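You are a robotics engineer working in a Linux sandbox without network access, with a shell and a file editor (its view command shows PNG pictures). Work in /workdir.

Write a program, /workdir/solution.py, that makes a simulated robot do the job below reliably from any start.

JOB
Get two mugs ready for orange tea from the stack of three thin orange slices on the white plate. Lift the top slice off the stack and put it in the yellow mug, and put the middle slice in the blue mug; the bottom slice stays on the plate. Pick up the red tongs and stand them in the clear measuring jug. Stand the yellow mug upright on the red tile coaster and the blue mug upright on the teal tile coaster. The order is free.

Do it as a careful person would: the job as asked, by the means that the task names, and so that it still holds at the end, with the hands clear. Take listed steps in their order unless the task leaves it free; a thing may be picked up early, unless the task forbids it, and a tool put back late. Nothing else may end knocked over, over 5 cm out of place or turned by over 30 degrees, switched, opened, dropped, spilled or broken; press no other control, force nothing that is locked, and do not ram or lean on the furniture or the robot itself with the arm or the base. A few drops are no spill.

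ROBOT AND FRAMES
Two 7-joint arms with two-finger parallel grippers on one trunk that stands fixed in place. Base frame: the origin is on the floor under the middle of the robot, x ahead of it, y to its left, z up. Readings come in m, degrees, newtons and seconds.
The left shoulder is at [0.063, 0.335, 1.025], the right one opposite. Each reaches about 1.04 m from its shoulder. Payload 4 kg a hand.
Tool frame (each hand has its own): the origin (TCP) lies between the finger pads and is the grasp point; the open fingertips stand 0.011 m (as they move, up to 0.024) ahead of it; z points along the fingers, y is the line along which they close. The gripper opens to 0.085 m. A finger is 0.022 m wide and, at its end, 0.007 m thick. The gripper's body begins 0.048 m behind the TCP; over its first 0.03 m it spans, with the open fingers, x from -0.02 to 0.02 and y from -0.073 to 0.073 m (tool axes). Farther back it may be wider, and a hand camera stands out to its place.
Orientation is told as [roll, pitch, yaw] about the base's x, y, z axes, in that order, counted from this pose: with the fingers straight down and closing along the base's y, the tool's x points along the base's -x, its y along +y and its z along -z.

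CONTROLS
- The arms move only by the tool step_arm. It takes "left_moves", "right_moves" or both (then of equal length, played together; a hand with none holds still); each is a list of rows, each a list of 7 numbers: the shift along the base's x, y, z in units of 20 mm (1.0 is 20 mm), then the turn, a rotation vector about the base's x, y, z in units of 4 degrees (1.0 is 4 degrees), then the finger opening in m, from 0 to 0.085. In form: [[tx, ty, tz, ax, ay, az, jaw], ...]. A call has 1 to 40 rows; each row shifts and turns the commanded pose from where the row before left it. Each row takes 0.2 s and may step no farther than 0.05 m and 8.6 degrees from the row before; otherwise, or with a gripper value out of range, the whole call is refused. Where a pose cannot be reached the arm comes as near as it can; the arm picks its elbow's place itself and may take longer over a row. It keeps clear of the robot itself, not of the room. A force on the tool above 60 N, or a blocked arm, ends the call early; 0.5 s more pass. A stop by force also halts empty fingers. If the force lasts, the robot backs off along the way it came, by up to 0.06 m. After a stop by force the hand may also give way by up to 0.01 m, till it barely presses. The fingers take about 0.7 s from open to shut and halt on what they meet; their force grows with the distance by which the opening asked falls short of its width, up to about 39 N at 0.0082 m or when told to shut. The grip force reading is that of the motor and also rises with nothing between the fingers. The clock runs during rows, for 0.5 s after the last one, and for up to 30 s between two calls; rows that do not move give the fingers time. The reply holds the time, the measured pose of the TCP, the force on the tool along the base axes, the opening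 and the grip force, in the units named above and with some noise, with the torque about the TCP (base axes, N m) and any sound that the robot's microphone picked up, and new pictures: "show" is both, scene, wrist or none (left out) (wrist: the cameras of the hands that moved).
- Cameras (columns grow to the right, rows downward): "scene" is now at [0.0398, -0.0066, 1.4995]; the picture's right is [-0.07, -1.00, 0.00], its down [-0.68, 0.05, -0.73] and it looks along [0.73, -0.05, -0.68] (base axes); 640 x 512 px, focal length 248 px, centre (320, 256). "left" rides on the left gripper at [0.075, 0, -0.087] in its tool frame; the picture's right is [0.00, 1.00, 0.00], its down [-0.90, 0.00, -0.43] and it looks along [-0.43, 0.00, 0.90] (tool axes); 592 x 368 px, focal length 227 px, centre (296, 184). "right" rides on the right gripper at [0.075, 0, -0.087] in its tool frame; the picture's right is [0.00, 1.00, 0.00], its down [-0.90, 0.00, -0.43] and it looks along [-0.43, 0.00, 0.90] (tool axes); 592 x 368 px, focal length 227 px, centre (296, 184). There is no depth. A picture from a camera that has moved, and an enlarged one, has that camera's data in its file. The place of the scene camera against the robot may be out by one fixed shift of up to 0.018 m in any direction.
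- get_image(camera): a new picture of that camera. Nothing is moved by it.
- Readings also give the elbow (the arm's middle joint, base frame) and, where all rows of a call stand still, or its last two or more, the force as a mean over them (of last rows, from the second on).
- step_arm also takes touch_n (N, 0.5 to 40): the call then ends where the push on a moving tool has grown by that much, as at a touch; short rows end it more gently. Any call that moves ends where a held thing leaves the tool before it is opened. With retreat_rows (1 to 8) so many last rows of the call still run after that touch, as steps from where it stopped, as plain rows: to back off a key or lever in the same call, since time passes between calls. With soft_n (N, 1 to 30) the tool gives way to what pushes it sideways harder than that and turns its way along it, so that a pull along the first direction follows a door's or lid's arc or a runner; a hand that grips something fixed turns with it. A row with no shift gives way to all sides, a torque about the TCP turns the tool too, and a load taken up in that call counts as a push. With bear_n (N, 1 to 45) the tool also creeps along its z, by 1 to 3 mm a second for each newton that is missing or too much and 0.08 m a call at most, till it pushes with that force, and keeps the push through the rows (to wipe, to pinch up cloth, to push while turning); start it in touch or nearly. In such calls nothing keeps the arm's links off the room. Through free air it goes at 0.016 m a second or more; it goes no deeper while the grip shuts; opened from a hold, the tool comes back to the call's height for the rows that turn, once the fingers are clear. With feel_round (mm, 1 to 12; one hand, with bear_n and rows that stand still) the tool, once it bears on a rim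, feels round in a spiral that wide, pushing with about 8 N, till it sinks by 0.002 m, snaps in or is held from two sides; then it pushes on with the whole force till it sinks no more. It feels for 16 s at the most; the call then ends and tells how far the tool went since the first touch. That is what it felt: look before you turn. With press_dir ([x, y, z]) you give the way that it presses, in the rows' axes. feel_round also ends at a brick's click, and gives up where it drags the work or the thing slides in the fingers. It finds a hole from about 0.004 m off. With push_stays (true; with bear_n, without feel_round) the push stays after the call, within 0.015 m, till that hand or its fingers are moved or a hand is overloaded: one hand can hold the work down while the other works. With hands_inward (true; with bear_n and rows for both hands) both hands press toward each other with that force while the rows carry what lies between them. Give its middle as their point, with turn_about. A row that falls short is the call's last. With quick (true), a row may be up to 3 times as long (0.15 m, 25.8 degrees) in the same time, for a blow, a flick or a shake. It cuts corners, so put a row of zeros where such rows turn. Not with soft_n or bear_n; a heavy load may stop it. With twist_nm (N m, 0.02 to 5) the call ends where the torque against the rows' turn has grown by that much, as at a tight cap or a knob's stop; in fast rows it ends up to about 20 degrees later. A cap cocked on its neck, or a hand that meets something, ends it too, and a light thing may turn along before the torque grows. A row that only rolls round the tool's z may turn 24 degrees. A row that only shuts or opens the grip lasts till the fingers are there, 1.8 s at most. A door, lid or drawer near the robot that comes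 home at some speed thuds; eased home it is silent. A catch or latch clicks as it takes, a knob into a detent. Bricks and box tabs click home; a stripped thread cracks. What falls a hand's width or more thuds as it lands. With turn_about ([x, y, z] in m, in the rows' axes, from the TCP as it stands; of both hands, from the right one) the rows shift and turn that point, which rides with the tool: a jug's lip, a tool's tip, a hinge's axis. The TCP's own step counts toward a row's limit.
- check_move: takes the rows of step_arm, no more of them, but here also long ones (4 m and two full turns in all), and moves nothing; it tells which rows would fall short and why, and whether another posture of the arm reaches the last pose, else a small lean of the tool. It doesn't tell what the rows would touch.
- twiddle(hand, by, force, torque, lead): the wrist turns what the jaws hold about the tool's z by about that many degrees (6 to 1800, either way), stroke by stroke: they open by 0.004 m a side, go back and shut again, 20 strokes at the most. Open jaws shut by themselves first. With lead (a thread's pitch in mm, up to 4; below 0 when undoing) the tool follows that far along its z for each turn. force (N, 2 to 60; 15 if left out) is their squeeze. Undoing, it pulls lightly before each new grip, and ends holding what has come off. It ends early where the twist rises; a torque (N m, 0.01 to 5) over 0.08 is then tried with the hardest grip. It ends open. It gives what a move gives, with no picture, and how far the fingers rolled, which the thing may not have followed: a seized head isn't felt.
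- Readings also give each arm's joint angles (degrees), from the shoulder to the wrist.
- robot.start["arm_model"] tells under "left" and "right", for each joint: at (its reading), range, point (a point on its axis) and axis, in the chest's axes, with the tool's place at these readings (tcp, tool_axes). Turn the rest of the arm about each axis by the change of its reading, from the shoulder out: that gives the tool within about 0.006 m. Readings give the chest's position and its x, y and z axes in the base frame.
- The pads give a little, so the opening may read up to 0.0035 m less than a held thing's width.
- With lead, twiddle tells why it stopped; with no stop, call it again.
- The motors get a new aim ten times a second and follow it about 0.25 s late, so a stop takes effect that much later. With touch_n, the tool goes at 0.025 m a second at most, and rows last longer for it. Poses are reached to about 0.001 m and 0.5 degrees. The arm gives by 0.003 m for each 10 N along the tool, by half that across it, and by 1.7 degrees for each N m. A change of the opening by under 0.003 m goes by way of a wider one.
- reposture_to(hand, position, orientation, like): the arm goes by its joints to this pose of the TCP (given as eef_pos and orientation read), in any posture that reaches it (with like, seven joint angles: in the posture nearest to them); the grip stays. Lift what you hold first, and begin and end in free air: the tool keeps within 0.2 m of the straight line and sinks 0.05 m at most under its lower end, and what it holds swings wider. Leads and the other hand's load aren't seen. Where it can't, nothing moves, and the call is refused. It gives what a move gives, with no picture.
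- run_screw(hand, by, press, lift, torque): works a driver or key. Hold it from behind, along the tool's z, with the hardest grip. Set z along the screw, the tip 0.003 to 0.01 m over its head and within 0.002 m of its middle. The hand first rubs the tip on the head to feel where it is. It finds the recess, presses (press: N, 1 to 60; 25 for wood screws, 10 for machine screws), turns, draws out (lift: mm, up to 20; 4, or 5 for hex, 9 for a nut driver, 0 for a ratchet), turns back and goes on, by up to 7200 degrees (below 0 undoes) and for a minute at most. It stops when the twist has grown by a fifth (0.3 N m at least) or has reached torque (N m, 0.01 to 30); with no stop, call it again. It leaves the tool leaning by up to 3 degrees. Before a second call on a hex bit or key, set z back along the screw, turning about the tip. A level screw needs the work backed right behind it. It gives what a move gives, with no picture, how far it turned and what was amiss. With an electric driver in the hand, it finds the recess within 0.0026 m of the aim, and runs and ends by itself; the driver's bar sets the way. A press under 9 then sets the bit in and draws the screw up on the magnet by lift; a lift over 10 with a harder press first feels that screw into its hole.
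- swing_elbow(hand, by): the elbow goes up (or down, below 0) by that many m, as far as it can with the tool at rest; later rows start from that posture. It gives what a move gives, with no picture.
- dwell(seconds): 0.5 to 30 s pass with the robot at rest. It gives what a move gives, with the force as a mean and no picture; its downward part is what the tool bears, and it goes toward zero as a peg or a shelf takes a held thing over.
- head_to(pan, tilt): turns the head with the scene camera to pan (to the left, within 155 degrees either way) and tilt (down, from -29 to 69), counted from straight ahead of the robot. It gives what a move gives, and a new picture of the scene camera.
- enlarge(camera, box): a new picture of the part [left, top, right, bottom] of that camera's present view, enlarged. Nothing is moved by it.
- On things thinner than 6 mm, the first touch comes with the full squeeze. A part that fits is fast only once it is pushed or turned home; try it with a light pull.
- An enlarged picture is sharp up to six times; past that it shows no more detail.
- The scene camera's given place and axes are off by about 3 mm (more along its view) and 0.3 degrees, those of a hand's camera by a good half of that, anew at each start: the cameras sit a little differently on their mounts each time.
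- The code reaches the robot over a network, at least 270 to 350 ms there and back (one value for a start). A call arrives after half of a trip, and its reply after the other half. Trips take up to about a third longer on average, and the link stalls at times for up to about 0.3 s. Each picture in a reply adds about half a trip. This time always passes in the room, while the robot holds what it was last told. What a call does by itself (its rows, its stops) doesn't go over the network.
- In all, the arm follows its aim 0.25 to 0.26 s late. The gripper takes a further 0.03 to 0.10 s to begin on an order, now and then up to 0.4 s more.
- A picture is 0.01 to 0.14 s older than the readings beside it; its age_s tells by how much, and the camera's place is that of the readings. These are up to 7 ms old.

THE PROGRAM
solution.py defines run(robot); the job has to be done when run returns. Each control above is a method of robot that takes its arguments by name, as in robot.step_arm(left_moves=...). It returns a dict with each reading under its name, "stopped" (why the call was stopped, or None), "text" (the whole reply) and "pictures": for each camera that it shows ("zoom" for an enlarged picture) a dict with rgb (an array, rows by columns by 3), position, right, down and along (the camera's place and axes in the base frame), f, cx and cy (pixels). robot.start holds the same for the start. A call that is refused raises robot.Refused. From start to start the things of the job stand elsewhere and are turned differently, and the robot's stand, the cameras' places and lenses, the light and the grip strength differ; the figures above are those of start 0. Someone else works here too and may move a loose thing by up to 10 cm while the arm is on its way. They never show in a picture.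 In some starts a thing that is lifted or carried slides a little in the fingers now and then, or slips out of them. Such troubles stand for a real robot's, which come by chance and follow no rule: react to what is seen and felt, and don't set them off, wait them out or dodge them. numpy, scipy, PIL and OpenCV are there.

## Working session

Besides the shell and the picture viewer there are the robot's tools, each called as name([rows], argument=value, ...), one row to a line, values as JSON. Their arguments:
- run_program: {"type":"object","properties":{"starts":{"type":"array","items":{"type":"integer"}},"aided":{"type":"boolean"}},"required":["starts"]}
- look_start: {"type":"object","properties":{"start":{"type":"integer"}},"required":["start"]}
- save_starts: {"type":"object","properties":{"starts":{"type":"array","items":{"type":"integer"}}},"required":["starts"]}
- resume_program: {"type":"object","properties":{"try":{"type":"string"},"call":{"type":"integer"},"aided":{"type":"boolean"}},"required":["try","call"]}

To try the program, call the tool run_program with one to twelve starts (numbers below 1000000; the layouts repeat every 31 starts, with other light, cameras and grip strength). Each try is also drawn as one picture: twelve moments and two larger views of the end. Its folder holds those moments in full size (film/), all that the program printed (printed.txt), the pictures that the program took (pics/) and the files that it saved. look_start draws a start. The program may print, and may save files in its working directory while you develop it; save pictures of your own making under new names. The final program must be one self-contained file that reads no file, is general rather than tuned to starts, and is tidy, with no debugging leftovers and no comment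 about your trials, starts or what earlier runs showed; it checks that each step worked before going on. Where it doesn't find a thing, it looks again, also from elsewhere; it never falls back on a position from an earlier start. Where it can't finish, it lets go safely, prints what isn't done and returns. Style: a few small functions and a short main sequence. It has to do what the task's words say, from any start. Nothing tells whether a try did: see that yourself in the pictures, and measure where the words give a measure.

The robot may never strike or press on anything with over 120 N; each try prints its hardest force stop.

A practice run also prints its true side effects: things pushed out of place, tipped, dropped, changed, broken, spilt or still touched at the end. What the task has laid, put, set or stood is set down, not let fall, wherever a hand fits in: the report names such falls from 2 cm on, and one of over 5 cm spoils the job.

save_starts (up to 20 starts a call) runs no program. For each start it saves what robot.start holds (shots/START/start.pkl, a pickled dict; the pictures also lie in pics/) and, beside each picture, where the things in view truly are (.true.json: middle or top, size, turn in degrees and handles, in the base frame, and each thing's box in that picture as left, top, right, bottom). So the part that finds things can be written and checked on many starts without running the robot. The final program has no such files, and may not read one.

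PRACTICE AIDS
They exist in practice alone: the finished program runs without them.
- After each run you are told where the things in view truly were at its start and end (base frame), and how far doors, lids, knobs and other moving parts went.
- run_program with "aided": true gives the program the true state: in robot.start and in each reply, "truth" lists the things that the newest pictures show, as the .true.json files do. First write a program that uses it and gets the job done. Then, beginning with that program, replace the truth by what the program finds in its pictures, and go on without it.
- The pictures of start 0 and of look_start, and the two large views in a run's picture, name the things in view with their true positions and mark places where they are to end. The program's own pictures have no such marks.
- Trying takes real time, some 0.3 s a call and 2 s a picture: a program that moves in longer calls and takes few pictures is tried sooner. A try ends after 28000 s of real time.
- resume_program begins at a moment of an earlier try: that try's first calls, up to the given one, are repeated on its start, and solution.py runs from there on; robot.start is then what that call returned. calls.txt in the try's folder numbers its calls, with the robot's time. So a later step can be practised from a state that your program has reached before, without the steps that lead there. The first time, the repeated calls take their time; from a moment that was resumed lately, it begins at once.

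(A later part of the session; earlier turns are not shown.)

run_program(starts=[62,63,65,66,67,69,70,75,76,79,80,81], aided=true)

```text
start 62: the program ran to its end; ended at 438 s after 145 calls; force stops 0; side effects: none; picture: runs/030_start62/film.png
truly, at the start (base frame, m): orange slice middle [0.56, -0.431, 0.9], turned 90.0 degrees; mug middle [0.49, -0.004, 0.92], turned -19.0 degrees; orange slice middle [0.56, -0.431, 0.892], turned 90.0 degrees; mug middle [0.498, -0.174, 0.92], turned -103.0 degrees; tongs middle [0.776, 0.157, 0.89], turned 16.0 degrees; measuring jug middle [0.505, 0.231, 0.947], turned 120.0 degrees; tile coaster middle [0.848, -0.088, 0.879], turned 41.0 degrees; tile coaster middle [0.648, -0.089, 0.879], turned 79.0 degrees
truly, at the end (base frame, m): mug middle [0.859, -0.091, 0.928], turned -15.0 degrees; mug middle [0.642, -0.108, 0.928], turned -107.0 degrees; tongs middle [0.476, 0.241, 1.012], turned -62.0 degrees; measuring jug middle [0.504, 0.231, 0.947], turned 120.0 degrees; tile coaster middle [0.848, -0.088, 0.879], turned 41.0 degrees; tile coaster middle [0.648, -0.089, 0.879], turned 79.0 degrees; coffee bag middle [0.62, -0.99, 0.937], turned 75.0 degrees; repellent bottle middle [0.58, 0.635, 0.953], turned 16.0 degrees; candle jar lid middle [0.675, 0.62, 0.97], turned 90.0 degrees; hand gel bottle middle [0.585, 0.56, 0.975], turned -18.0 degrees; citronella candle jar middle [0.675, 0.62, 0.925], turned 90.0 degrees; tea tin lid middle [0.652, 0.54, 0.948], turned 90.0 degrees
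truly, parts that move: cutlery top drawer slides from 0 (shut) to 425 (open) mm: 0 at the start, 0 to 0 on the way, 0 at the end; plate drawer slides from 0 (shut) to 425 (open) mm: 0 at the start, 0 to 0 on the way, 0 at the end; linen top drawer slides from 0 (shut) to 425 (open) mm: 0 at the start, 0 to 0 on the way, 0 at the end
Not done: nothing

start 63: the program ran to its end; ended at 427 s after 145 calls; force stops 0; side effects: none; picture: runs/030_start63/film.png
truly, at the start (base frame, m): orange slice middle [0.56, -0.27, 0.9], turned 90.0 degrees; mug middle [0.632, 0.03, 0.92], turned 42.0 degrees; orange slice middle [0.56, -0.27, 0.892], turned 90.0 degrees; mug middle [0.487, -0.009, 0.92], turned 83.0 degrees; tongs middle [0.642, 0.285, 0.89], turned 90.0 degrees; measuring jug middle [0.48, 0.385, 0.947], turned -112.0 degrees; tile coaster middle [0.751, 0.236, 0.879], turned -95.0 degrees; tile coaster middle [0.768, -0.148, 0.879], turned -84.0 degrees; fruit plate middle [0.577, -0.24, 0.884], turned 90.0 degrees; orange slice middle [0.56, -0.27, 0.884], turned 90.0 degrees
truly, at the end (base frame, m): orange slice middle [0.75, 0.234, 0.893], turned 95.0 degrees; mug middle [0.763, 0.246, 0.928], turned 45.0 degrees; mug middle [0.773, -0.128, 0.928], turned 76.0 degrees; tongs middle [0.519, 0.374, 1.015], turned -59.0 degrees; measuring jug middle [0.48, 0.386, 0.947], turned -112.0 degrees; tile coaster middle [0.751, 0.236, 0.879], turned -95.0 degrees; tile coaster middle [0.768, -0.148, 0.879], turned -84.0 degrees; coffee bag middle [0.62, -0.94, 0.937], turned 75.0 degrees; repellent bottle middle [0.58, 0.685, 0.953], turned 16.0 degrees; candle jar lid middle [0.675, 0.67, 0.97], turned 90.0 degrees; hand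 gel bottle middle [0.585, 0.61, 0.975], turned -18.0 degrees; citronella candle jar middle [0.675, 0.67, 0.925], turned 90.0 degrees; tea tin lid middle [0.652, 0.59, 0.948], turned 90.0 degrees; tea tin middle [0.652, 0.59, 0.914], turned 90.0 degrees; rattan tray middle [0.72, 0.64, 0.902], turned -180.0 degrees
truly, parts that move: plate drawer slides from 0 (shut) to 425 (open) mm: 0 at the start, 0 to 0 on the way, 0 at the end; linen top drawer slides from 0 (shut) to 425 (open) mm: 0 at the start, 0 to 0 on the way, 0 at the end
Not done: nothing

start 65: the program ran to its end; ended at 432 s after 145 calls; force stops 0; side effects: none; picture: runs/030_start65/film.png
truly, at the start (base frame, m): orange slice middle [0.56, -0.389, 0.9], turned 90.0 degrees; mug middle [0.547, 0.016, 0.92], turned 112.0 degrees; orange slice middle [0.56, -0.389, 0.892], turned 90.0 degrees; mug middle [0.51, -0.17, 0.92], turned -164.0 degrees; tongs middle [0.599, 0.273, 0.89], turned 108.0 degrees; measuring jug middle [0.455, 0.406, 0.947], turned 87.0 degrees; tile coaster middle [0.699, 0.003, 0.879], turned 84.0 degrees; tile coaster middle [0.845, -0.304, 0.879], turned -95.0 degrees
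truly, at the end (base frame, m): orange slice middle [0.697, 0.004, 0.893], turned 86.0 degrees; mug middle [0.692, 0.021, 0.928], turned 109.0 degrees; mug middle [0.828, -0.308, 0.928], turned -164.0 degrees; tongs middle [0.437, 0.42, 1.006], turned 93.0 degrees; measuring jug middle [0.455, 0.404, 0.947], turned 87.0 degrees; tile coaster middle [0.699, 0.003, 0.879], turned 84.0 degrees; tile coaster middle [0.845, -0.304, 0.879], turned -95.0 degrees; coffee bag middle [0.62, -0.94, 0.937], turned 75.0 degrees; repellent bottle middle [0.58, 0.685, 0.953], turned 16.0 degrees; candle jar lid middle [0.675, 0.67, 0.97], turned 90.0 degrees; hand gel bottle middle [0.585, 0.61, 0.975], turned -18.0 degrees; citronella candle jar middle [0.675, 0.67, 0.925], turned 90.0 degrees; tea tin lid middle [0.652, 0.59, 0.948], turned 90.0 degrees; tea tin middle [0.652, 0.59, 0.914], turned 90.0 degrees; rattan tray middle [0.72, 0.64, 0.902], turned -180.0 degrees
truly, parts that move: cutlery top drawer slides from 0 (shut) to 425 (open) mm: 0 at the start, 0 to 0 on the way, 0 at the end; plate drawer slides from 0 (shut) to 425 (open) mm: 0 at the start, 0 to 0 on the way, 0 at the end; linen top drawer slides from 0 (shut) to 425 (open) mm: 0 at the start, 0 to 0 on the way, 0 at the end
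Not done: nothing

start 66: the program ran to its end; ended at 627 s after 204 calls; force stops 0; side effects: none; picture: runs/030_start66/film.png
truly, at the start (base frame, m): orange slice middle [0.698, -0.46, 0.9], turned 90.0 degrees; mug middle [0.597, -0.015, 0.92], turned 71.0 degrees; orange slice middle [0.698, -0.46, 0.892], turned 90.0 degrees; mug middle [0.624, -0.163, 0.92], turned 170.0 degrees; tongs middle [0.983, 0.226, 0.89], turned -146.0 degrees; measuring jug middle [0.514, 0.227, 0.947], turned -108.0 degrees; tile coaster middle [0.932, -0.098, 0.879], turned 156.0 degrees; tile coaster middle [0.978, -0.225, 0.879], turned -97.0 degrees
truly, at the end (base frame, m): mug middle [0.939, -0.084, 0.928], turned 62.0 degrees; mug middle [0.962, -0.226, 0.928], turned -173.0 degrees; tongs middle [0.478, 0.223, 1.021], turned -143.0 degrees; measuring jug middle [0.514, 0.227, 0.947], turned -108.0 degrees; tile coaster middle [0.932, -0.098, 0.879], turned 156.0 degrees; tile coaster middle [0.978, -0.225, 0.879], turned -97.0 degrees; coffee bag middle [0.62, -1.09, 0.937], turned 75.0 degrees; repellent bottle middle [0.58, 0.535, 0.953], turned 16.0 degrees
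truly, parts that move: plate drawer slides from 0 (shut) to 425 (open) mm: 0 at the start, 0 to 0 on the way, 0 at the end; cutlery top drawer slides from 0 (shut) to 425 (open) mm: 0 at the start, 0 to 0 on the way, 0 at the end
Trouble: the right arm fell short or was stopped: stopped in row 8 (right hand): the held thing left the tool; the commanded pose is now the measured one.
Trouble: the right arm fell short or was stopped: stopped in row 6 (right hand): the held thing left the tool; the commanded pose is now the measured one.
Not done: nothing

start 67: the program ran to its end; ended at 467 s after 152 calls; force stops 0; side effects: measure tipped; measure was pushed out of place; picture: runs/030_start67/film.png
truly, at the start (base frame, m): orange slice middle [0.498, -0.31, 0.9], turned 90.0 degrees; mug middle [0.5, 0.131, 0.92], turned -93.0 degrees; orange slice middle [0.498, -0.31, 0.892], turned 90.0 degrees; mug middle [0.435, -0.032, 0.92], turned -93.0 degrees; tongs middle [0.749, 0.283, 0.89], turned -159.0 degrees; measuring jug middle [0.478, 0.328, 0.947], turned -54.0 degrees; tile coaster middle [0.806, -0.075, 0.879], turned 175.0 degrees; tile coaster middle [0.741, -0.233, 0.879], turned -92.0 degrees; orange slice middle [0.498, -0.31, 0.884], turned 90.0 degrees; fruit plate middle [0.515, -0.28, 0.884], turned 90.0 degrees
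truly, at the end (base frame, m): mug middle [0.795, -0.089, 0.928], turned -135.0 degrees; mug middle [0.733, -0.248, 0.928], turned -122.0 degrees; tongs middle [0.795, 0.301, 0.89], turned -159.0 degrees; measuring jug middle [-0.299, 0.483, 0.048], turned 89.0 degrees; tile coaster middle [0.806, -0.075, 0.879], turned 175.0 degrees; tile coaster middle [0.741, -0.233, 0.879], turned -92.0 degrees; coffee bag middle [0.62, -0.94, 0.937], turned 75.0 degrees; repellent bottle middle [0.58, 0.685, 0.953], turned 16.0 degrees; candle jar lid middle [0.675, 0.67, 0.97], turned 90.0 degrees; hand gel bottle middle [0.585, 0.61, 0.975], turned -18.0 degrees; citronella candle jar middle [0.675, 0.67, 0.925], turned 90.0 degrees; tea tin lid middle [0.652, 0.59, 0.948], turned 90.0 degrees; tea tin middle [0.652, 0.59, 0.914], turned 90.0 degrees; rattan tray middle [0.72, 0.64, 0.902], turned -180.0 degrees
truly, parts that move: plate drawer slides from 0 (shut) to 425 (open) mm: 0 at the start, 0 to 0 on the way, 0 at the end; linen top drawer slides from 0 (shut) to 425 (open) mm: 0 at the start, 0 to 0 on the way, 0 at the end
Trouble: the tongs do not come down on the jug's floor.
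Not done: the tongs in the jug

start 69: the program ran to its end; ended at 434 s after 145 calls; force stops 0; side effects: none; picture: runs/030_start69/film.png
truly, at the start (base frame, m): orange slice middle [0.56, -0.452, 0.9], turned 90.0 degrees; mug middle [0.454, 0.057, 0.92], turned 14.0 degrees; orange slice middle [0.56, -0.452, 0.892], turned 90.0 degrees; mug middle [0.507, -0.169, 0.92], turned -132.0 degrees; tongs middle [0.64, -0.043, 0.89], turned 176.0 degrees; measuring jug middle [0.54, 0.381, 0.947], turned -91.0 degrees; tile coaster middle [0.734, 0.064, 0.879], turned 170.0 degrees; tile coaster middle [0.681, -0.18, 0.879], turned -4.0 degrees
truly, at the end (base frame, m): orange slice middle [0.732, 0.064, 0.893], turned 100.0 degrees; mug middle [0.749, 0.068, 0.928], turned 14.0 degrees; mug middle [0.678, -0.198, 0.928], turned -100.0 degrees; tongs middle [0.563, 0.369, 1.006], turned -74.0 degrees; measuring jug middle [0.54, 0.382, 0.947], turned -91.0 degrees; tile coaster middle [0.734, 0.064, 0.879], turned 170.0 degrees; tile coaster middle [0.681, -0.18, 0.879], turned -4.0 degrees; coffee bag middle [0.62, -0.94, 0.937], turned 75.0 degrees; repellent bottle middle [0.58, 0.685, 0.953], turned 16.0 degrees; candle jar lid middle [0.675, 0.67, 0.97], turned 90.0 degrees; hand gel bottle middle [0.585, 0.61, 0.975], turned -18.0 degrees; citronella candle jar middle [0.675, 0.67, 0.925], turned 90.0 degrees; tea tin lid middle [0.652, 0.59, 0.948], turned 90.0 degrees; tea tin middle [0.652, 0.59, 0.914], turned 90.0 degrees; rattan tray middle [0.72, 0.64, 0.902], turned -180.0 degrees
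truly, parts that move: cutlery top drawer slides from 0 (shut) to 425 (open) mm: 0 at the start, 0 to 0 on the way, 0 at the end; plate drawer slides from 0 (shut) to 425 (open) mm: 0 at the start, 0 to 0 on the way, 0 at the end
Not done: nothing

start 70: the program ran to its end; ended at 538 s after 171 calls; force stops 0; side effects: none; picture: runs/030_start70/film.png
truly, at the start (base frame, m): orange slice middle [0.503, -0.41, 0.9], turned 90.0 degrees; mug middle [0.45, 0.008, 0.92], turned 90.0 degrees; orange slice middle [0.503, -0.41, 0.892], turned 90.0 degrees; mug middle [0.49, -0.137, 0.92], turned -114.0 degrees; tongs middle [0.788, 0.313, 0.89], turned -154.0 degrees; measuring jug middle [0.466, 0.187, 0.947], turned 75.0 degrees; tile coaster middle [0.818, -0.044, 0.879], turned -116.0 degrees; tile coaster middle [0.659, -0.042, 0.879], turned 32.0 degrees; fruit plate middle [0.52, -0.38, 0.884], turned 90.0 degrees
truly, at the end (base frame, m): orange slice middle [0.82, -0.043, 0.893], turned 43.0 degrees; mug middle [0.832, -0.03, 0.928], turned 47.0 degrees; orange slice middle [0.66, -0.044, 0.893], turned 86.0 degrees; mug middle [0.651, -0.059, 0.928], turned -121.0 degrees; tongs middle [0.468, 0.218, 1.021], turned 106.0 degrees; measuring jug middle [0.466, 0.187, 0.947], turned 74.0 degrees; tile coaster middle [0.818, -0.044, 0.879], turned -116.0 degrees; tile coaster middle [0.659, -0.042, 0.879], turned 32.0 degrees; coffee bag middle [0.62, -1.04, 0.937], turned 75.0 degrees; repellent bottle middle [0.58, 0.585, 0.953], turned 16.0 degrees; candle jar lid middle [0.675, 0.57, 0.97], turned 90.0 degrees; hand gel bottle middle [0.585, 0.51, 0.975], turned -18.0 degrees
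truly, parts that move: plate drawer slides from 0 (shut) to 425 (open) mm: 0 at the start, 0 to 0 on the way, 0 at the end; cutlery top drawer slides from 0 (shut) to 425 (open) mm: 0 at the start, 0 to 0 on the way, 0 at the end
Trouble: the blue mug is not in the hand.
Not done: nothing

start 75: the program ran to its end; ended at 614 s after 204 calls; force stops 0; side effects: none; picture: runs/030_start75/film.png
truly, at the start (base frame, m): orange slice middle [0.494, -0.41, 0.9], turned 90.0 degrees; mug middle [0.473, 0.079, 0.92], turned -127.0 degrees; orange slice middle [0.494, -0.41, 0.892], turned 90.0 degrees; mug middle [0.446, -0.142, 0.92], turned -93.0 degrees; tongs middle [0.669, 0.25, 0.89], turned -69.0 degrees; measuring jug middle [0.481, 0.281, 0.947], turned -138.0 degrees; tile coaster middle [0.755, 0.038, 0.879], turned -124.0 degrees; tile coaster middle [0.567, -0.096, 0.879], turned 178.0 degrees; fruit plate middle [0.511, -0.38, 0.884], turned 90.0 degrees; orange slice middle [0.494, -0.41, 0.884], turned 90.0 degrees
truly, at the end (base frame, m): orange slice middle [0.753, 0.037, 0.893], turned 75.0 degrees; mug middle [0.738, 0.028, 0.928], turned -147.0 degrees; mug middle [0.566, -0.115, 0.928], turned -90.0 degrees; tongs middle [0.519, 0.256, 1.017], turned -74.0 degrees; measuring jug middle [0.481, 0.281, 0.947], turned -138.0 degrees; tile coaster middle [0.755, 0.038, 0.879], turned -124.0 degrees; tile coaster middle [0.567, -0.096, 0.879], turned 178.0 degrees; coffee bag middle [0.62, -1.04, 0.937], turned 75.0 degrees; repellent bottle middle [0.58, 0.585, 0.953], turned 16.0 degrees; candle jar lid middle [0.675, 0.57, 0.97], turned 90.0 degrees; hand gel bottle middle [0.585, 0.51, 0.975], turned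 -18.0 degrees; citronella candle jar middle [0.675, 0.57, 0.925], turned 90.0 degrees
truly, parts that move: plate drawer slides from 0 (shut) to 425 (open) mm: 0 at the start, 0 to 0 on the way, 0 at the end; cutlery top drawer slides from 0 (shut) to 425 (open) mm: 0 at the start, 0 to 0 on the way, 0 at the end
Trouble: the right arm fell short or was stopped: stopped in row 9 (right hand): the held thing left the tool; the commanded pose is now the measured one.
Trouble: the tongs are not between the fingers.
Not done: nothing

start 76: the program ran to its end; ended at 426 s after 145 calls; force stops 0; side effects: none; picture: runs/030_start76/film.png
truly, at the start (base frame, m): orange slice middle [0.717, -0.41, 0.9], turned 90.0 degrees; mug middle [0.511, -0.016, 0.92], turned -24.0 degrees; orange slice middle [0.717, -0.41, 0.892], turned 90.0 degrees; mug middle [0.674, -0.111, 0.92], turned 89.0 degrees; tongs middle [0.891, 0.092, 0.89], turned -70.0 degrees; measuring jug middle [0.653, 0.291, 0.947], turned 58.0 degrees; tile coaster middle [0.708, 0.081, 0.879], turned 91.0 degrees; tile coaster middle [0.944, -0.138, 0.879], turned 144.0 degrees
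truly, at the end (base frame, m): mug middle [0.723, 0.073, 0.928], turned -24.0 degrees; mug middle [0.955, -0.124, 0.928], turned 50.0 degrees; tongs middle [0.686, 0.271, 1.01], turned -169.0 degrees; measuring jug middle [0.653, 0.291, 0.947], turned 58.0 degrees; tile coaster middle [0.708, 0.081, 0.879], turned 91.0 degrees; tile coaster middle [0.944, -0.138, 0.879], turned 144.0 degrees; coffee bag middle [0.62, -1.04, 0.937], turned 75.0 degrees; repellent bottle middle [0.58, 0.585, 0.953], turned 16.0 degrees; candle jar lid middle [0.675, 0.57, 0.97], turned 90.0 degrees; hand gel bottle middle [0.585, 0.51, 0.975], turned -18.0 degrees; citronella candle jar middle [0.675, 0.57, 0.925], turned 90.0 degrees
truly, parts that move: plate drawer slides from 0 (shut) to 425 (open) mm: 0 at the start, 0 to 0 on the way, 0 at the end; cutlery top drawer slides from 0 (shut) to 425 (open) mm: 0 at the start, 0 to 0 on the way, 0 at the end
Not done: nothing

start 79: the program ran to its end; ended at 447 s after 145 calls; force stops 0; side effects: none; picture: runs/030_start79/film.png
truly, at the start (base frame, m): orange slice middle [0.56, -0.442, 0.9], turned 90.0 degrees; mug middle [0.509, -0.049, 0.92], turned -173.0 degrees; orange slice middle [0.56, -0.442, 0.892], turned 90.0 degrees; mug middle [0.481, -0.18, 0.92], turned -96.0 degrees; tongs middle [0.825, 0.187, 0.89], turned -94.0 degrees; measuring jug middle [0.503, 0.153, 0.947], turned -146.0 degrees; tile coaster middle [0.711, 0.084, 0.879], turned 10.0 degrees; tile coaster middle [0.691, -0.052, 0.879], turned 77.0 degrees
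truly, at the end (base frame, m): mug middle [0.694, 0.081, 0.928], turned -169.0 degrees; orange slice middle [0.691, -0.053, 0.893], turned 108.0 degrees; mug middle [0.696, -0.07, 0.928], turned -76.0 degrees; tongs middle [0.51, 0.12, 1.01], turned 100.0 degrees; measuring jug middle [0.503, 0.153, 0.947], turned -146.0 degrees; tile coaster middle [0.711, 0.084, 0.879], turned 10.0 degrees; tile coaster middle [0.691, -0.052, 0.879], turned 77.0 degrees; coffee bag middle [0.62, -0.99, 0.937], turned 75.0 degrees; repellent bottle middle [0.58, 0.635, 0.953], turned 16.0 degrees; candle jar lid middle [0.675, 0.62, 0.97], turned 90.0 degrees; hand gel bottle middle [0.585, 0.56, 0.975], turned -18.0 degrees; citronella candle jar middle [0.675, 0.62, 0.925], turned 90.0 degrees; tea tin lid middle [0.652, 0.54, 0.948], turned 90.0 degrees
truly, parts that move: cutlery top drawer slides from 0 (shut) to 425 (open) mm: 0 at the start, 0 to 0 on the way, 0 at the end; plate drawer slides from 0 (shut) to 425 (open) mm: 0 at the start, 0 to 0 on the way, 0 at the end
Not done: nothing

start 80: the program ran to its end; ended at 437 s after 145 calls; force stops 0; side effects: none; picture: runs/030_start80/film.png
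truly, at the start (base frame, m): orange slice middle [0.56, -0.414, 0.9], turned 90.0 degrees; mug middle [0.481, 0.026, 0.92], turned -15.0 degrees; orange slice middle [0.56, -0.414, 0.892], turned 90.0 degrees; mug middle [0.544, -0.174, 0.92], turned 53.0 degrees; tongs middle [0.624, 0.135, 0.89], turned -92.0 degrees; measuring jug middle [0.491, 0.311, 0.947], turned -70.0 degrees; tile coaster middle [0.786, 0.1, 0.879], turned 23.0 degrees; tile coaster middle [0.802, -0.289, 0.879], turned 28.0 degrees
truly, at the end (base frame, m): orange slice middle [0.783, 0.099, 0.893], turned 99.0 degrees; mug middle [0.801, 0.095, 0.928], turned -14.0 degrees; mug middle [0.814, -0.275, 0.928], turned 45.0 degrees; tongs middle [0.522, 0.347, 1.012], turned -123.0 degrees; measuring jug middle [0.491, 0.311, 0.947], turned -70.0 degrees; tile coaster middle [0.786, 0.1, 0.879], turned 23.0 degrees; tile coaster middle [0.802, -0.289, 0.879], turned 27.0 degrees; coffee bag middle [0.62, -0.94, 0.937], turned 75.0 degrees; repellent bottle middle [0.58, 0.685, 0.953], turned 16.0 degrees; candle jar lid middle [0.675, 0.67, 0.97], turned 90.0 degrees; hand gel bottle middle [0.585, 0.61, 0.975], turned -18.0 degrees; citronella candle jar middle [0.675, 0.67, 0.925], turned 90.0 degrees; tea tin lid middle [0.652, 0.59, 0.948], turned 90.0 degrees; tea tin middle [0.652, 0.59, 0.914], turned 90.0 degrees; rattan tray middle [0.72, 0.64, 0.902], turned -180.0 degrees
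truly, parts that move: cutlery top drawer slides from 0 (shut) to 425 (open) mm: 0 at the start, 0 to 0 on the way, 0 at the end; plate drawer slides from 0 (shut) to 425 (open) mm: 0 at the start, 0 to 0 on the way, 0 at the end; linen top drawer slides from 0 (shut) to 425 (open) mm: 0 at the start, 0 to 0 on the way, 0 at the end
Not done: nothing

start 81: the program ran to its end; ended at 440 s after 145 calls; force stops 0; side effects: none; picture: runs/030_start81/film.png
truly, at the start (base frame, m): orange slice middle [0.669, -0.36, 0.9], turned 90.0 degrees; mug middle [0.57, 0.07, 0.92], turned -172.0 degrees; orange slice middle [0.669, -0.36, 0.892], turned 90.0 degrees; mug middle [0.477, -0.203, 0.92], turned -61.0 degrees; tongs middle [0.773, 0.303, 0.89], turned -46.0 degrees; measuring jug middle [0.567, 0.227, 0.947], turned 100.0 degrees; tile coaster middle [0.799, -0.09, 0.879], turned 158.0 degrees; tile coaster middle [0.887, -0.254, 0.879], turned -166.0 degrees
truly, at the end (base frame, m): mug middle [0.78, -0.087, 0.928], turned 179.0 degrees; mug middle [0.904, -0.262, 0.928], turned -29.0 degrees; tongs middle [0.598, 0.24, 1.009], turned -117.0 degrees; measuring jug middle [0.567, 0.227, 0.947], turned 100.0 degrees; tile coaster middle [0.799, -0.09, 0.879], turned 158.0 degrees; tile coaster middle [0.887, -0.254, 0.879], turned -166.0 degrees; coffee bag middle [0.62, -0.99, 0.937], turned 75.0 degrees; repellent bottle middle [0.58, 0.635, 0.953], turned 16.0 degrees; candle jar lid middle [0.675, 0.62, 0.97], turned 90.0 degrees; hand gel bottle middle [0.585, 0.56, 0.975], turned -18.0 degrees; citronella candle jar middle [0.675, 0.62, 0.925], turned 90.0 degrees; tea tin lid middle [0.652, 0.54, 0.948], turned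 90.0 degrees
truly, parts that move: plate drawer slides from 0 (shut) to 425 (open) mm: 0 at the start, 0 to 0 on the way, 0 at the end; cutlery top drawer slides from 0 (shut) to 425 (open) mm: 0 at the start, 0 to 0 on the way, 0 at the end
Not done: nothing
```

```bash
cd /workdir && ls runs | tail -15 && wc -l src/*.py && python3 lg.py 030_start67 | tail -120
```

```text
027_start46
028_start40
029_start33
030_start62
030_start63
030_start65
030_start66
030_start67
030_start69
030_start70
030_start75
030_start76
030_start79
030_start80
030_start81
   84 src/dev.py
  213 src/p0_head.py
  351 src/p1_vision.py
  176 src/p2_arm.py
  543 src/p3_job.py
 1367 total
 T mug [0.502, 0.132, 0.959] yaw -95.0 tilt 0 [0.914, 1.004] tool [-29.7 0.2 10.1]
 PLACE [ 0.806 -0.075 0.953] az44 t35 xaz44 0.0s
80 t236 r 12 [0.681 0.017 0.983] err [1.1 -1.3 -1.6] jaw 0.000 w 0.0772 g 27 F [-0 0 -4]
 T orange slice [0.681, 0.016, 0.923] yaw 62.0 tilt 0 [0.919, 0.927] tool [-35.3 0.1 48.6]
 T mug [0.673, 0.0, 0.958] yaw -118.0 tilt 0 [0.913, 1.003] tool [-29.9 1.1 9.7]
81 t237 r 1 look [0.681 0.017 0.984] err [0.9 -1.2 -1.1] jaw 0.000 w 0.0772 g 27 F [0 0 -4]
 F red coaster [ 0.807 -0.075 0.875] 84 m0.61 d[1.0 0.0 0.0] 0.0s
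 PLACE [ 0.807 -0.075 0.953] az44 t35 xaz44 0.0s
82 t240 r 10 [ 0.808 -0.075 0.984] err [0.7 0.2 -0.3] jaw 0.000 w 0.0772 g 27 F [-0 0 -2]
 T orange slice [0.807, -0.076, 0.924] yaw 45.0 tilt 0 [0.92, 0.928] tool [-35.7 0.4 48.8]
 T mug [0.794, -0.088, 0.959] yaw -135.0 tilt 0 [0.914, 1.004] tool [-30.1 0.0 9.9]
83 t244 r 17 touch [ 0.808 -0.075 0.954] err [1.4 0.1 15.5] jaw 0.000 w 0.0772 g 27 F [-0 0 -1] TOUCH r13
 T orange slice [0.807, -0.076, 0.893] yaw 45.0 tilt 0 [0.889, 0.897] tool [-35.5 0.2 49.0]
 T mug [0.795, -0.089, 0.928] yaw -135.0 tilt 0 [0.883, 0.973] tool [-30.0 1.2 10.2]
84 t245 r 2 [ 0.807 -0.075 0.954] err [-0.4 0.0 0.5] jaw 0.085 w 0.0852 g 0 F [-0 0 -1]
85 t247 r 7 [ 0.783 -0.099 1.004] err [0.4 0.2 0.8] jaw 0.085 w 0.0852 g 0 F [0 1 0]
86 t249 r 5 [ 0.782 -0.099 1.06 ] err [-0.8 0.1 -0.3] jaw 0.085 w 0.0852 g 0 F [1 -0 0]
87 t255 r 25 [ 0.5 -0.85 1.22] err [0.2 0.3 -0.3] jaw 0.085 w 0.0852 g 0 F [-0 -1 0]
END True
 F stray slice [ 0.808 -0.064 0.895] 0 m0.12 0.3s
ERRAND the blue mug on the teal coaster
 PLAN left 1.16 [ 0.438 -0.014 0.949] az-96 t45 xaz-96 0.2s
 PLAN right 0.43 [ 0.438 -0.014 0.94 ] az84 t25 xaz84 0.2s
94 t281 reposture_to right [0.4998, -0.8499, 1.2203]
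95 t288 r 32 [ 0.434 -0.039 1.06 ] err [-0.9 -0.2 -0.2] jaw 0.085 w 0.0852 g 0 F [1 0 -0]
96 t290 swing_elbow right [0.4351, -0.0393, 1.0602]
97 t290 r 1 look [ 0.435 -0.039 1.06 ] err [-0.3 0.0 0.1] jaw 0.085 w 0.0852 g 0 F [0 -0 -0]
 F blue mug [ 0.437 -0.014 0.875] -92 m0.68 d[-1.0 0.0 0.0] 0.1s
 F red coaster [ 0.806 -0.072 0.875] -4 m0.53 d[-1.0 3.0 0.0] 0.1s
 F teal coaster [ 0.743 -0.232 0.875] 0 m0.52 d[1.0 0.0 0.0] 0.1s
 PLAN right 0.43 [ 0.437 -0.014 0.94 ] az84 t25 xaz84 0.1s
98 t295 r 15 touch [ 0.435 -0.038 0.994] err [0.3 0.7 -0.1] jaw 0.085 w 0.0852 g 0 F [0 -1 1]
99 t296 r 1 look [ 0.435 -0.038 0.994] err [0.3 0.7 0.1] jaw 0.085 w 0.0852 g 0 F [0 -1 0]
 F blue mug [ 0.4375 -0.0135 0.875 ] -92 m0.68 d[0.5 0.5 0.0] 0.1s
 PLAN right 0.43 [ 0.438 -0.014 0.94 ] az84 t25 xaz84 0.2s
100 t298 r 2 [ 0.436 -0.038 0.994] err [0.9 0.7 -0.0] jaw 0.085 w 0.0852 g 0 F [1 1 1]
101 t300 r 5 touch [ 0.435 -0.032 0.977] err [-0.2 -0.8 0.4] jaw 0.085 w 0.0852 g 0 F [0 0 0]
102 t302 r 10 touch [ 0.437 -0.014 0.94 ] err [-0.5 -0.8 0.5] jaw 0.085 w 0.0852 g 0 F [0 -0 -0]
103 t304 r 2 [ 0.437 -0.013 0.94 ] err [-1.1 -0.5 0.7] jaw 0.000 w 0.0777 g 27 F [-0 0 -1]
104 t306 r 6 [ 0.437 -0.014 0.98 ] err [-0.3 -1.1 0.2] jaw 0.000 w 0.0777 g 27 F [1 0 -3]
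 T orange slice [0.438, -0.014, 0.925] yaw 86.0 tilt 0 [0.92, 0.929] tool [-23.3 0.6 49.8]
 T mug [0.436, -0.032, 0.959] yaw -94.0 tilt 0 [0.914, 1.005] tool [-25.4 0.6 11.4]
 PLACE [ 0.742 -0.232 0.948] az56 t25 xaz56 0.0s
105 t310 r 13 [ 0.627 -0.133 0.979] err [-0.4 1.5 -0.6] jaw 0.000 w 0.0777 g 27 F [-0 0 -4]
 T orange slice [0.627, -0.134, 0.924] yaw 69.0 tilt 0 [0.92, 0.928] tool [-24.5 0.1 49.7]
 T mug [0.621, -0.15, 0.959] yaw -111.0 tilt 0 [0.914, 1.004] tool [-25.2 1.0 10.8]
106 t311 r 1 look [ 0.627 -0.133 0.98 ] err [-0.6 1.6 -0.4] jaw 0.000 w 0.0777 g 26 F [0 0 -4]
 F yellow mug [ 0.8096 -0.0752 0.883 ] -136 m0.25 d[0.5 1.5 0.0] 0.1s
 F yellow mug [ 0.8096 -0.0752 0.883 ] -136 m0.25 d[0.5 1.5 0.0] 0.2s
 F red coaster [ 0.805 -0.076 0.875] 84 m0.39 d[-2.0 -1.0 0.0] 0.1s
 F teal coaster [ 0.742 -0.232 0.875] -2 m0.36 d[0.0 0.0 0.0] 0.1s
 PLACE [ 0.742 -0.232 0.948] az56 t25 xaz56 0.0s
107 t315 r 8 [ 0.742 -0.232 0.98 ] err [0.4 0.2 -0.4] jaw 0.000 w 0.0777 g 27 F [0 0 -2]
 T orange slice [0.742, -0.232, 0.924] yaw 58.0 tilt 0 [0.92, 0.928] tool [-23.9 -0.4 50.4]
 T mug [0.733, -0.247, 0.959] yaw -122.0 tilt 0 [0.914, 1.004] tool [-25.0 0.7 11.3]
108 t318 r 17 touch [ 0.742 -0.232 0.948] err [0.6 -0.3 15.0] jaw 0.000 w 0.0777 g 26 F [1 0 -3] TOUCH r13
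 T orange slice [0.742, -0.233, 0.893] yaw 58.0 tilt 0 [0.889, 0.897] tool [-23.9 0.0 50.1]
 T mug [0.732, -0.248, 0.928] yaw -122.0 tilt 0 [0.883, 0.973] tool [-25.5 0.2 10.7]
109 t320 r 2 [ 0.742 -0.232 0.949] err [0.0 0.0 0.1] jaw 0.085 w 0.0851 g 0 F [1 -0 1]
110 t322 r 7 [ 0.727 -0.254 1.004] err [-0.8 -0.2 0.9] jaw 0.085 w 0.0851 g 0 F [0 0 0]
111 t324 r 5 [ 0.728 -0.254 1.06 ] err [-0.2 -0.0 -0.4] jaw 0.085 w 0.0851 g 0 F [-1 -0 1]
112 t330 r 22 [ 0.498 -0.853 1.221] err [-2.0 -3.4 0.9] jaw 0.085 w 0.0851 g 0 F [0 0 -0]
END True
 F stray slice [ 0.808 -0.064 0.895] 0 m0.16 0.2s
ERRAND the tongs in the jug
 PLAN left 2.46 [0.713 0.285 0.906] az21 t25 xaz21 0.3s
 PLAN right 55.84 [0.705 0.28 0.906] az28 t45 xaz14 0.3s
119 t355 reposture_to left [0.5, 0.8503, 1.2197]
120 t360 l 19 [0.685 0.275 1.06 ] err [-0.4 0.4 -0.3] jaw 0.078 w 0.0783 g 0 F [-1 0 0]
121 t361 swing_elbow left [0.6853, 0.2754, 1.06]
122 t362 l 1 look [0.685 0.276 1.06 ] err [-0.4 0.8 -0.1] jaw 0.078 w 0.0783 g 0 F [0 0 -0]
 F yellow mug [0.7836 0.0288 0.875 ] -108 m0.13 d[-25.5 106.0 -8.0] 0.1s
 F red coaster [ 0.806 -0.072 0.875] 84 m0.48 d[-1.0 3.0 0.0] 0.0s
 F tongs [0.7449 0.2976 0.875 ] -158 m0.92 d[0.0 0.2 0.0] 0.1s
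 PLAN left 2.51 [0.713 0.285 0.906] az22 t25 xaz22 0.4s
123 t367 l 16 touch [0.686 0.274 0.989] err [-0.7 0.5 -0.0] jaw 0.078 w 0.0783 g 0 F [-0 0 0]
124 t368 l 1 look [0.686 0.274 0.99 ] err [-0.7 0.5 0.2] jaw 0.078 w 0.0783 g 0 F [-1 0 0]
 F tongs [0.7465 0.2978 0.875 ] -159 m0.90 d[1.6 0.2 0.0] 0.1s
 PLAN left 2.49 [0.715 0.286 0.906] az21 t25 xaz21 0.3s
125 t371 l 5 [0.714 0.286 0.942] err [-0.6 0.4 0.6] jaw 0.078 w 0.0783 g 0 F [0 0 1]
 T tongs [0.791, 0.314, 0.89] yaw -151.0 tilt 0 [0.875, 0.905] tool [52.3 1.9 81.1]
126 t373 l 9 touch [0.714 0.285 0.905] err [-1.1 0.1 -0.2] jaw 0.078 w 0.0783 g 0 F [-0 0 -0]
127 t377 l 5 [0.715 0.286 0.905] err [-0.9 0.3 -0.1] jaw 0.014 w 0.0150 g 2 F [-0 1 1]
 T tongs [0.79, 0.322, 0.89] yaw -161.0 tilt 1 [0.874, 0.906] tool [69.2 -6.3 49.2]
128 t378 l 2 [0.715 0.286 0.905] err [-0.9 0.3 -0.1] jaw 0.000 w 0.0091 g 27 F [-0 1 -0]
 T tongs [0.792, 0.319, 0.89] yaw -165.0 tilt 0 [0.875, 0.905] tool [69.9 -2.9 49.5]
129 t380 l 6 [0.714 0.285 0.945] err [-1.0 0.0 0.1] jaw 0.000 w 0.0091 g 26 F [0 -1 -1]
 T tongs [0.792, 0.318, 0.93] yaw -166.0 tilt 0 [0.914, 0.946] tool [69.8 -2.5 49.4]
 PLACE [0.477 0.314 1.06 ] az-75 t48 xaz105 0.0s
130 t387 l 27 [0.464 0.194 1.238] err [1.9 -1.0 0.1] jaw 0.000 w 0.0091 g 27 F [-0 0 -1]
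 T tongs [0.461, 0.203, 1.153] yaw -102.0 tilt 74 [1.018, 1.288] tool [70.1 -1.2 49.9]
131 t388 l 1 look [0.464 0.194 1.239] err [1.8 -1.1 0.3] jaw 0.000 w 0.0091 g 27 F [0 -0 -2]
 F yellow mug [ 0.8086 -0.0782 0.883 ] -148 m0.67 d[-0.5 -1.0 0.0] 0.2s
 F red coaster [ 0.805 -0.074 0.875] 84 m0.45 d[-2.0 1.0 0.0] 0.1s
 F teal coaster [ 0.742 -0.232 0.875] -2 m0.47 d[0.0 0.0 0.0] 0.1s
 F plate [ 0.515 -0.275 0.875] 0 m0.32 d[0.0 6.0 0.0] 0.0s
 F plate [ 0.516 -0.274 0.875] 0 m0.32 d[1.0 7.0 0.0] 0.0s
 PLACE [0.477 0.314 1.06 ] az-75 t48 xaz105 0.0s
132 t393 l 16 [0.476 0.315 1.239] err [-0.6 1.1 0.8] jaw 0.000 w 0.0091 g 27 F [1 -0 1]
 T tongs [0.473, 0.324, 1.154] yaw -104.0 tilt 74 [1.019, 1.289] tool [69.7 -1.3 49.9]
 T measuring jug [0.423, 0.344, 0.949] yaw -33.0 tilt 5 [0.868, 1.031] dist 0.30
133 t0 enlarge None
 F jug [0.5445 0.482 0.875 ] -3 m0.17 d[74.0 144.0 0.0] 0.1s
134 t400 l 40 touch [0.478 0.314 1.102] err [0.1 0.6 62.7] jaw 0.000 w 0.0091 g 27 F [1 0 -1] TOUCH r29
 T tongs [0.473, 0.322, 1.017] yaw -100.0 tilt 74 [0.882, 1.152] tool [69.8 -2.2 50.1]
 T measuring jug [-0.299, 0.483, 0.048] yaw 89.0 tilt 86 [-0.049, 0.146] dist 1.32
135 t403 l 11 [0.476 0.315 1.239] err [-0.6 1.3 0.4] jaw 0.000 w 0.0091 g 27 F [0 0 -2]
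 T tongs [0.472, 0.324, 1.153] yaw -100.0 tilt 74 [1.018, 1.288] tool [70.2 -1.7 50.2]
TROUBLE the tongs do not come down on the jug's floor
136 t411 l 33 [0.714 0.286 0.946] err [-1.1 0.6 -0.4] jaw 0.000 w 0.0091 g 27 F [-0 0 -1]
 T tongs [0.792, 0.318, 0.929] yaw -167.0 tilt 1 [0.911, 0.947] tool [69.5 -1.4 50.6]
137 t415 l 18 touch [0.715 0.286 0.905] err [-0.6 0.8 9.0] jaw 0.000 w 0.0091 g 26 F [-1 -0 0] TOUCH r16
 T tongs [0.794, 0.318, 0.89] yaw -166.0 tilt 0 [0.875, 0.905] tool [70.2 -1.5 50.1]
138 t417 l 2 [0.715 0.286 0.906] err [0.0 0.0 0.4] jaw 0.085 w 0.0851 g 0 F [0 -0 0]
 T tongs [0.795, 0.301, 0.89] yaw -159.0 tilt 0 [0.875, 0.905] tool [65.4 14.6 48.2]
139 t421 l 14 [0.662 0.266 1.023] err [-1.0 -0.7 0.3] jaw 0.085 w 0.0851 g 0 F [0 -1 1]
140 t422 l 4 [0.662 0.266 1.059] err [-1.3 -0.5 -0.9] jaw 0.085 w 0.0851 g 0 F [0 0 0]
141 t427 l 19 [0.499 0.852 1.22 ] err [-0.6 1.9 -0.1] jaw 0.085 w 0.0851 g 0 F [0 -0 -0]
END False
 F stray slice [ 0.809 -0.063 0.895] 0 m0.14 0.5s
```

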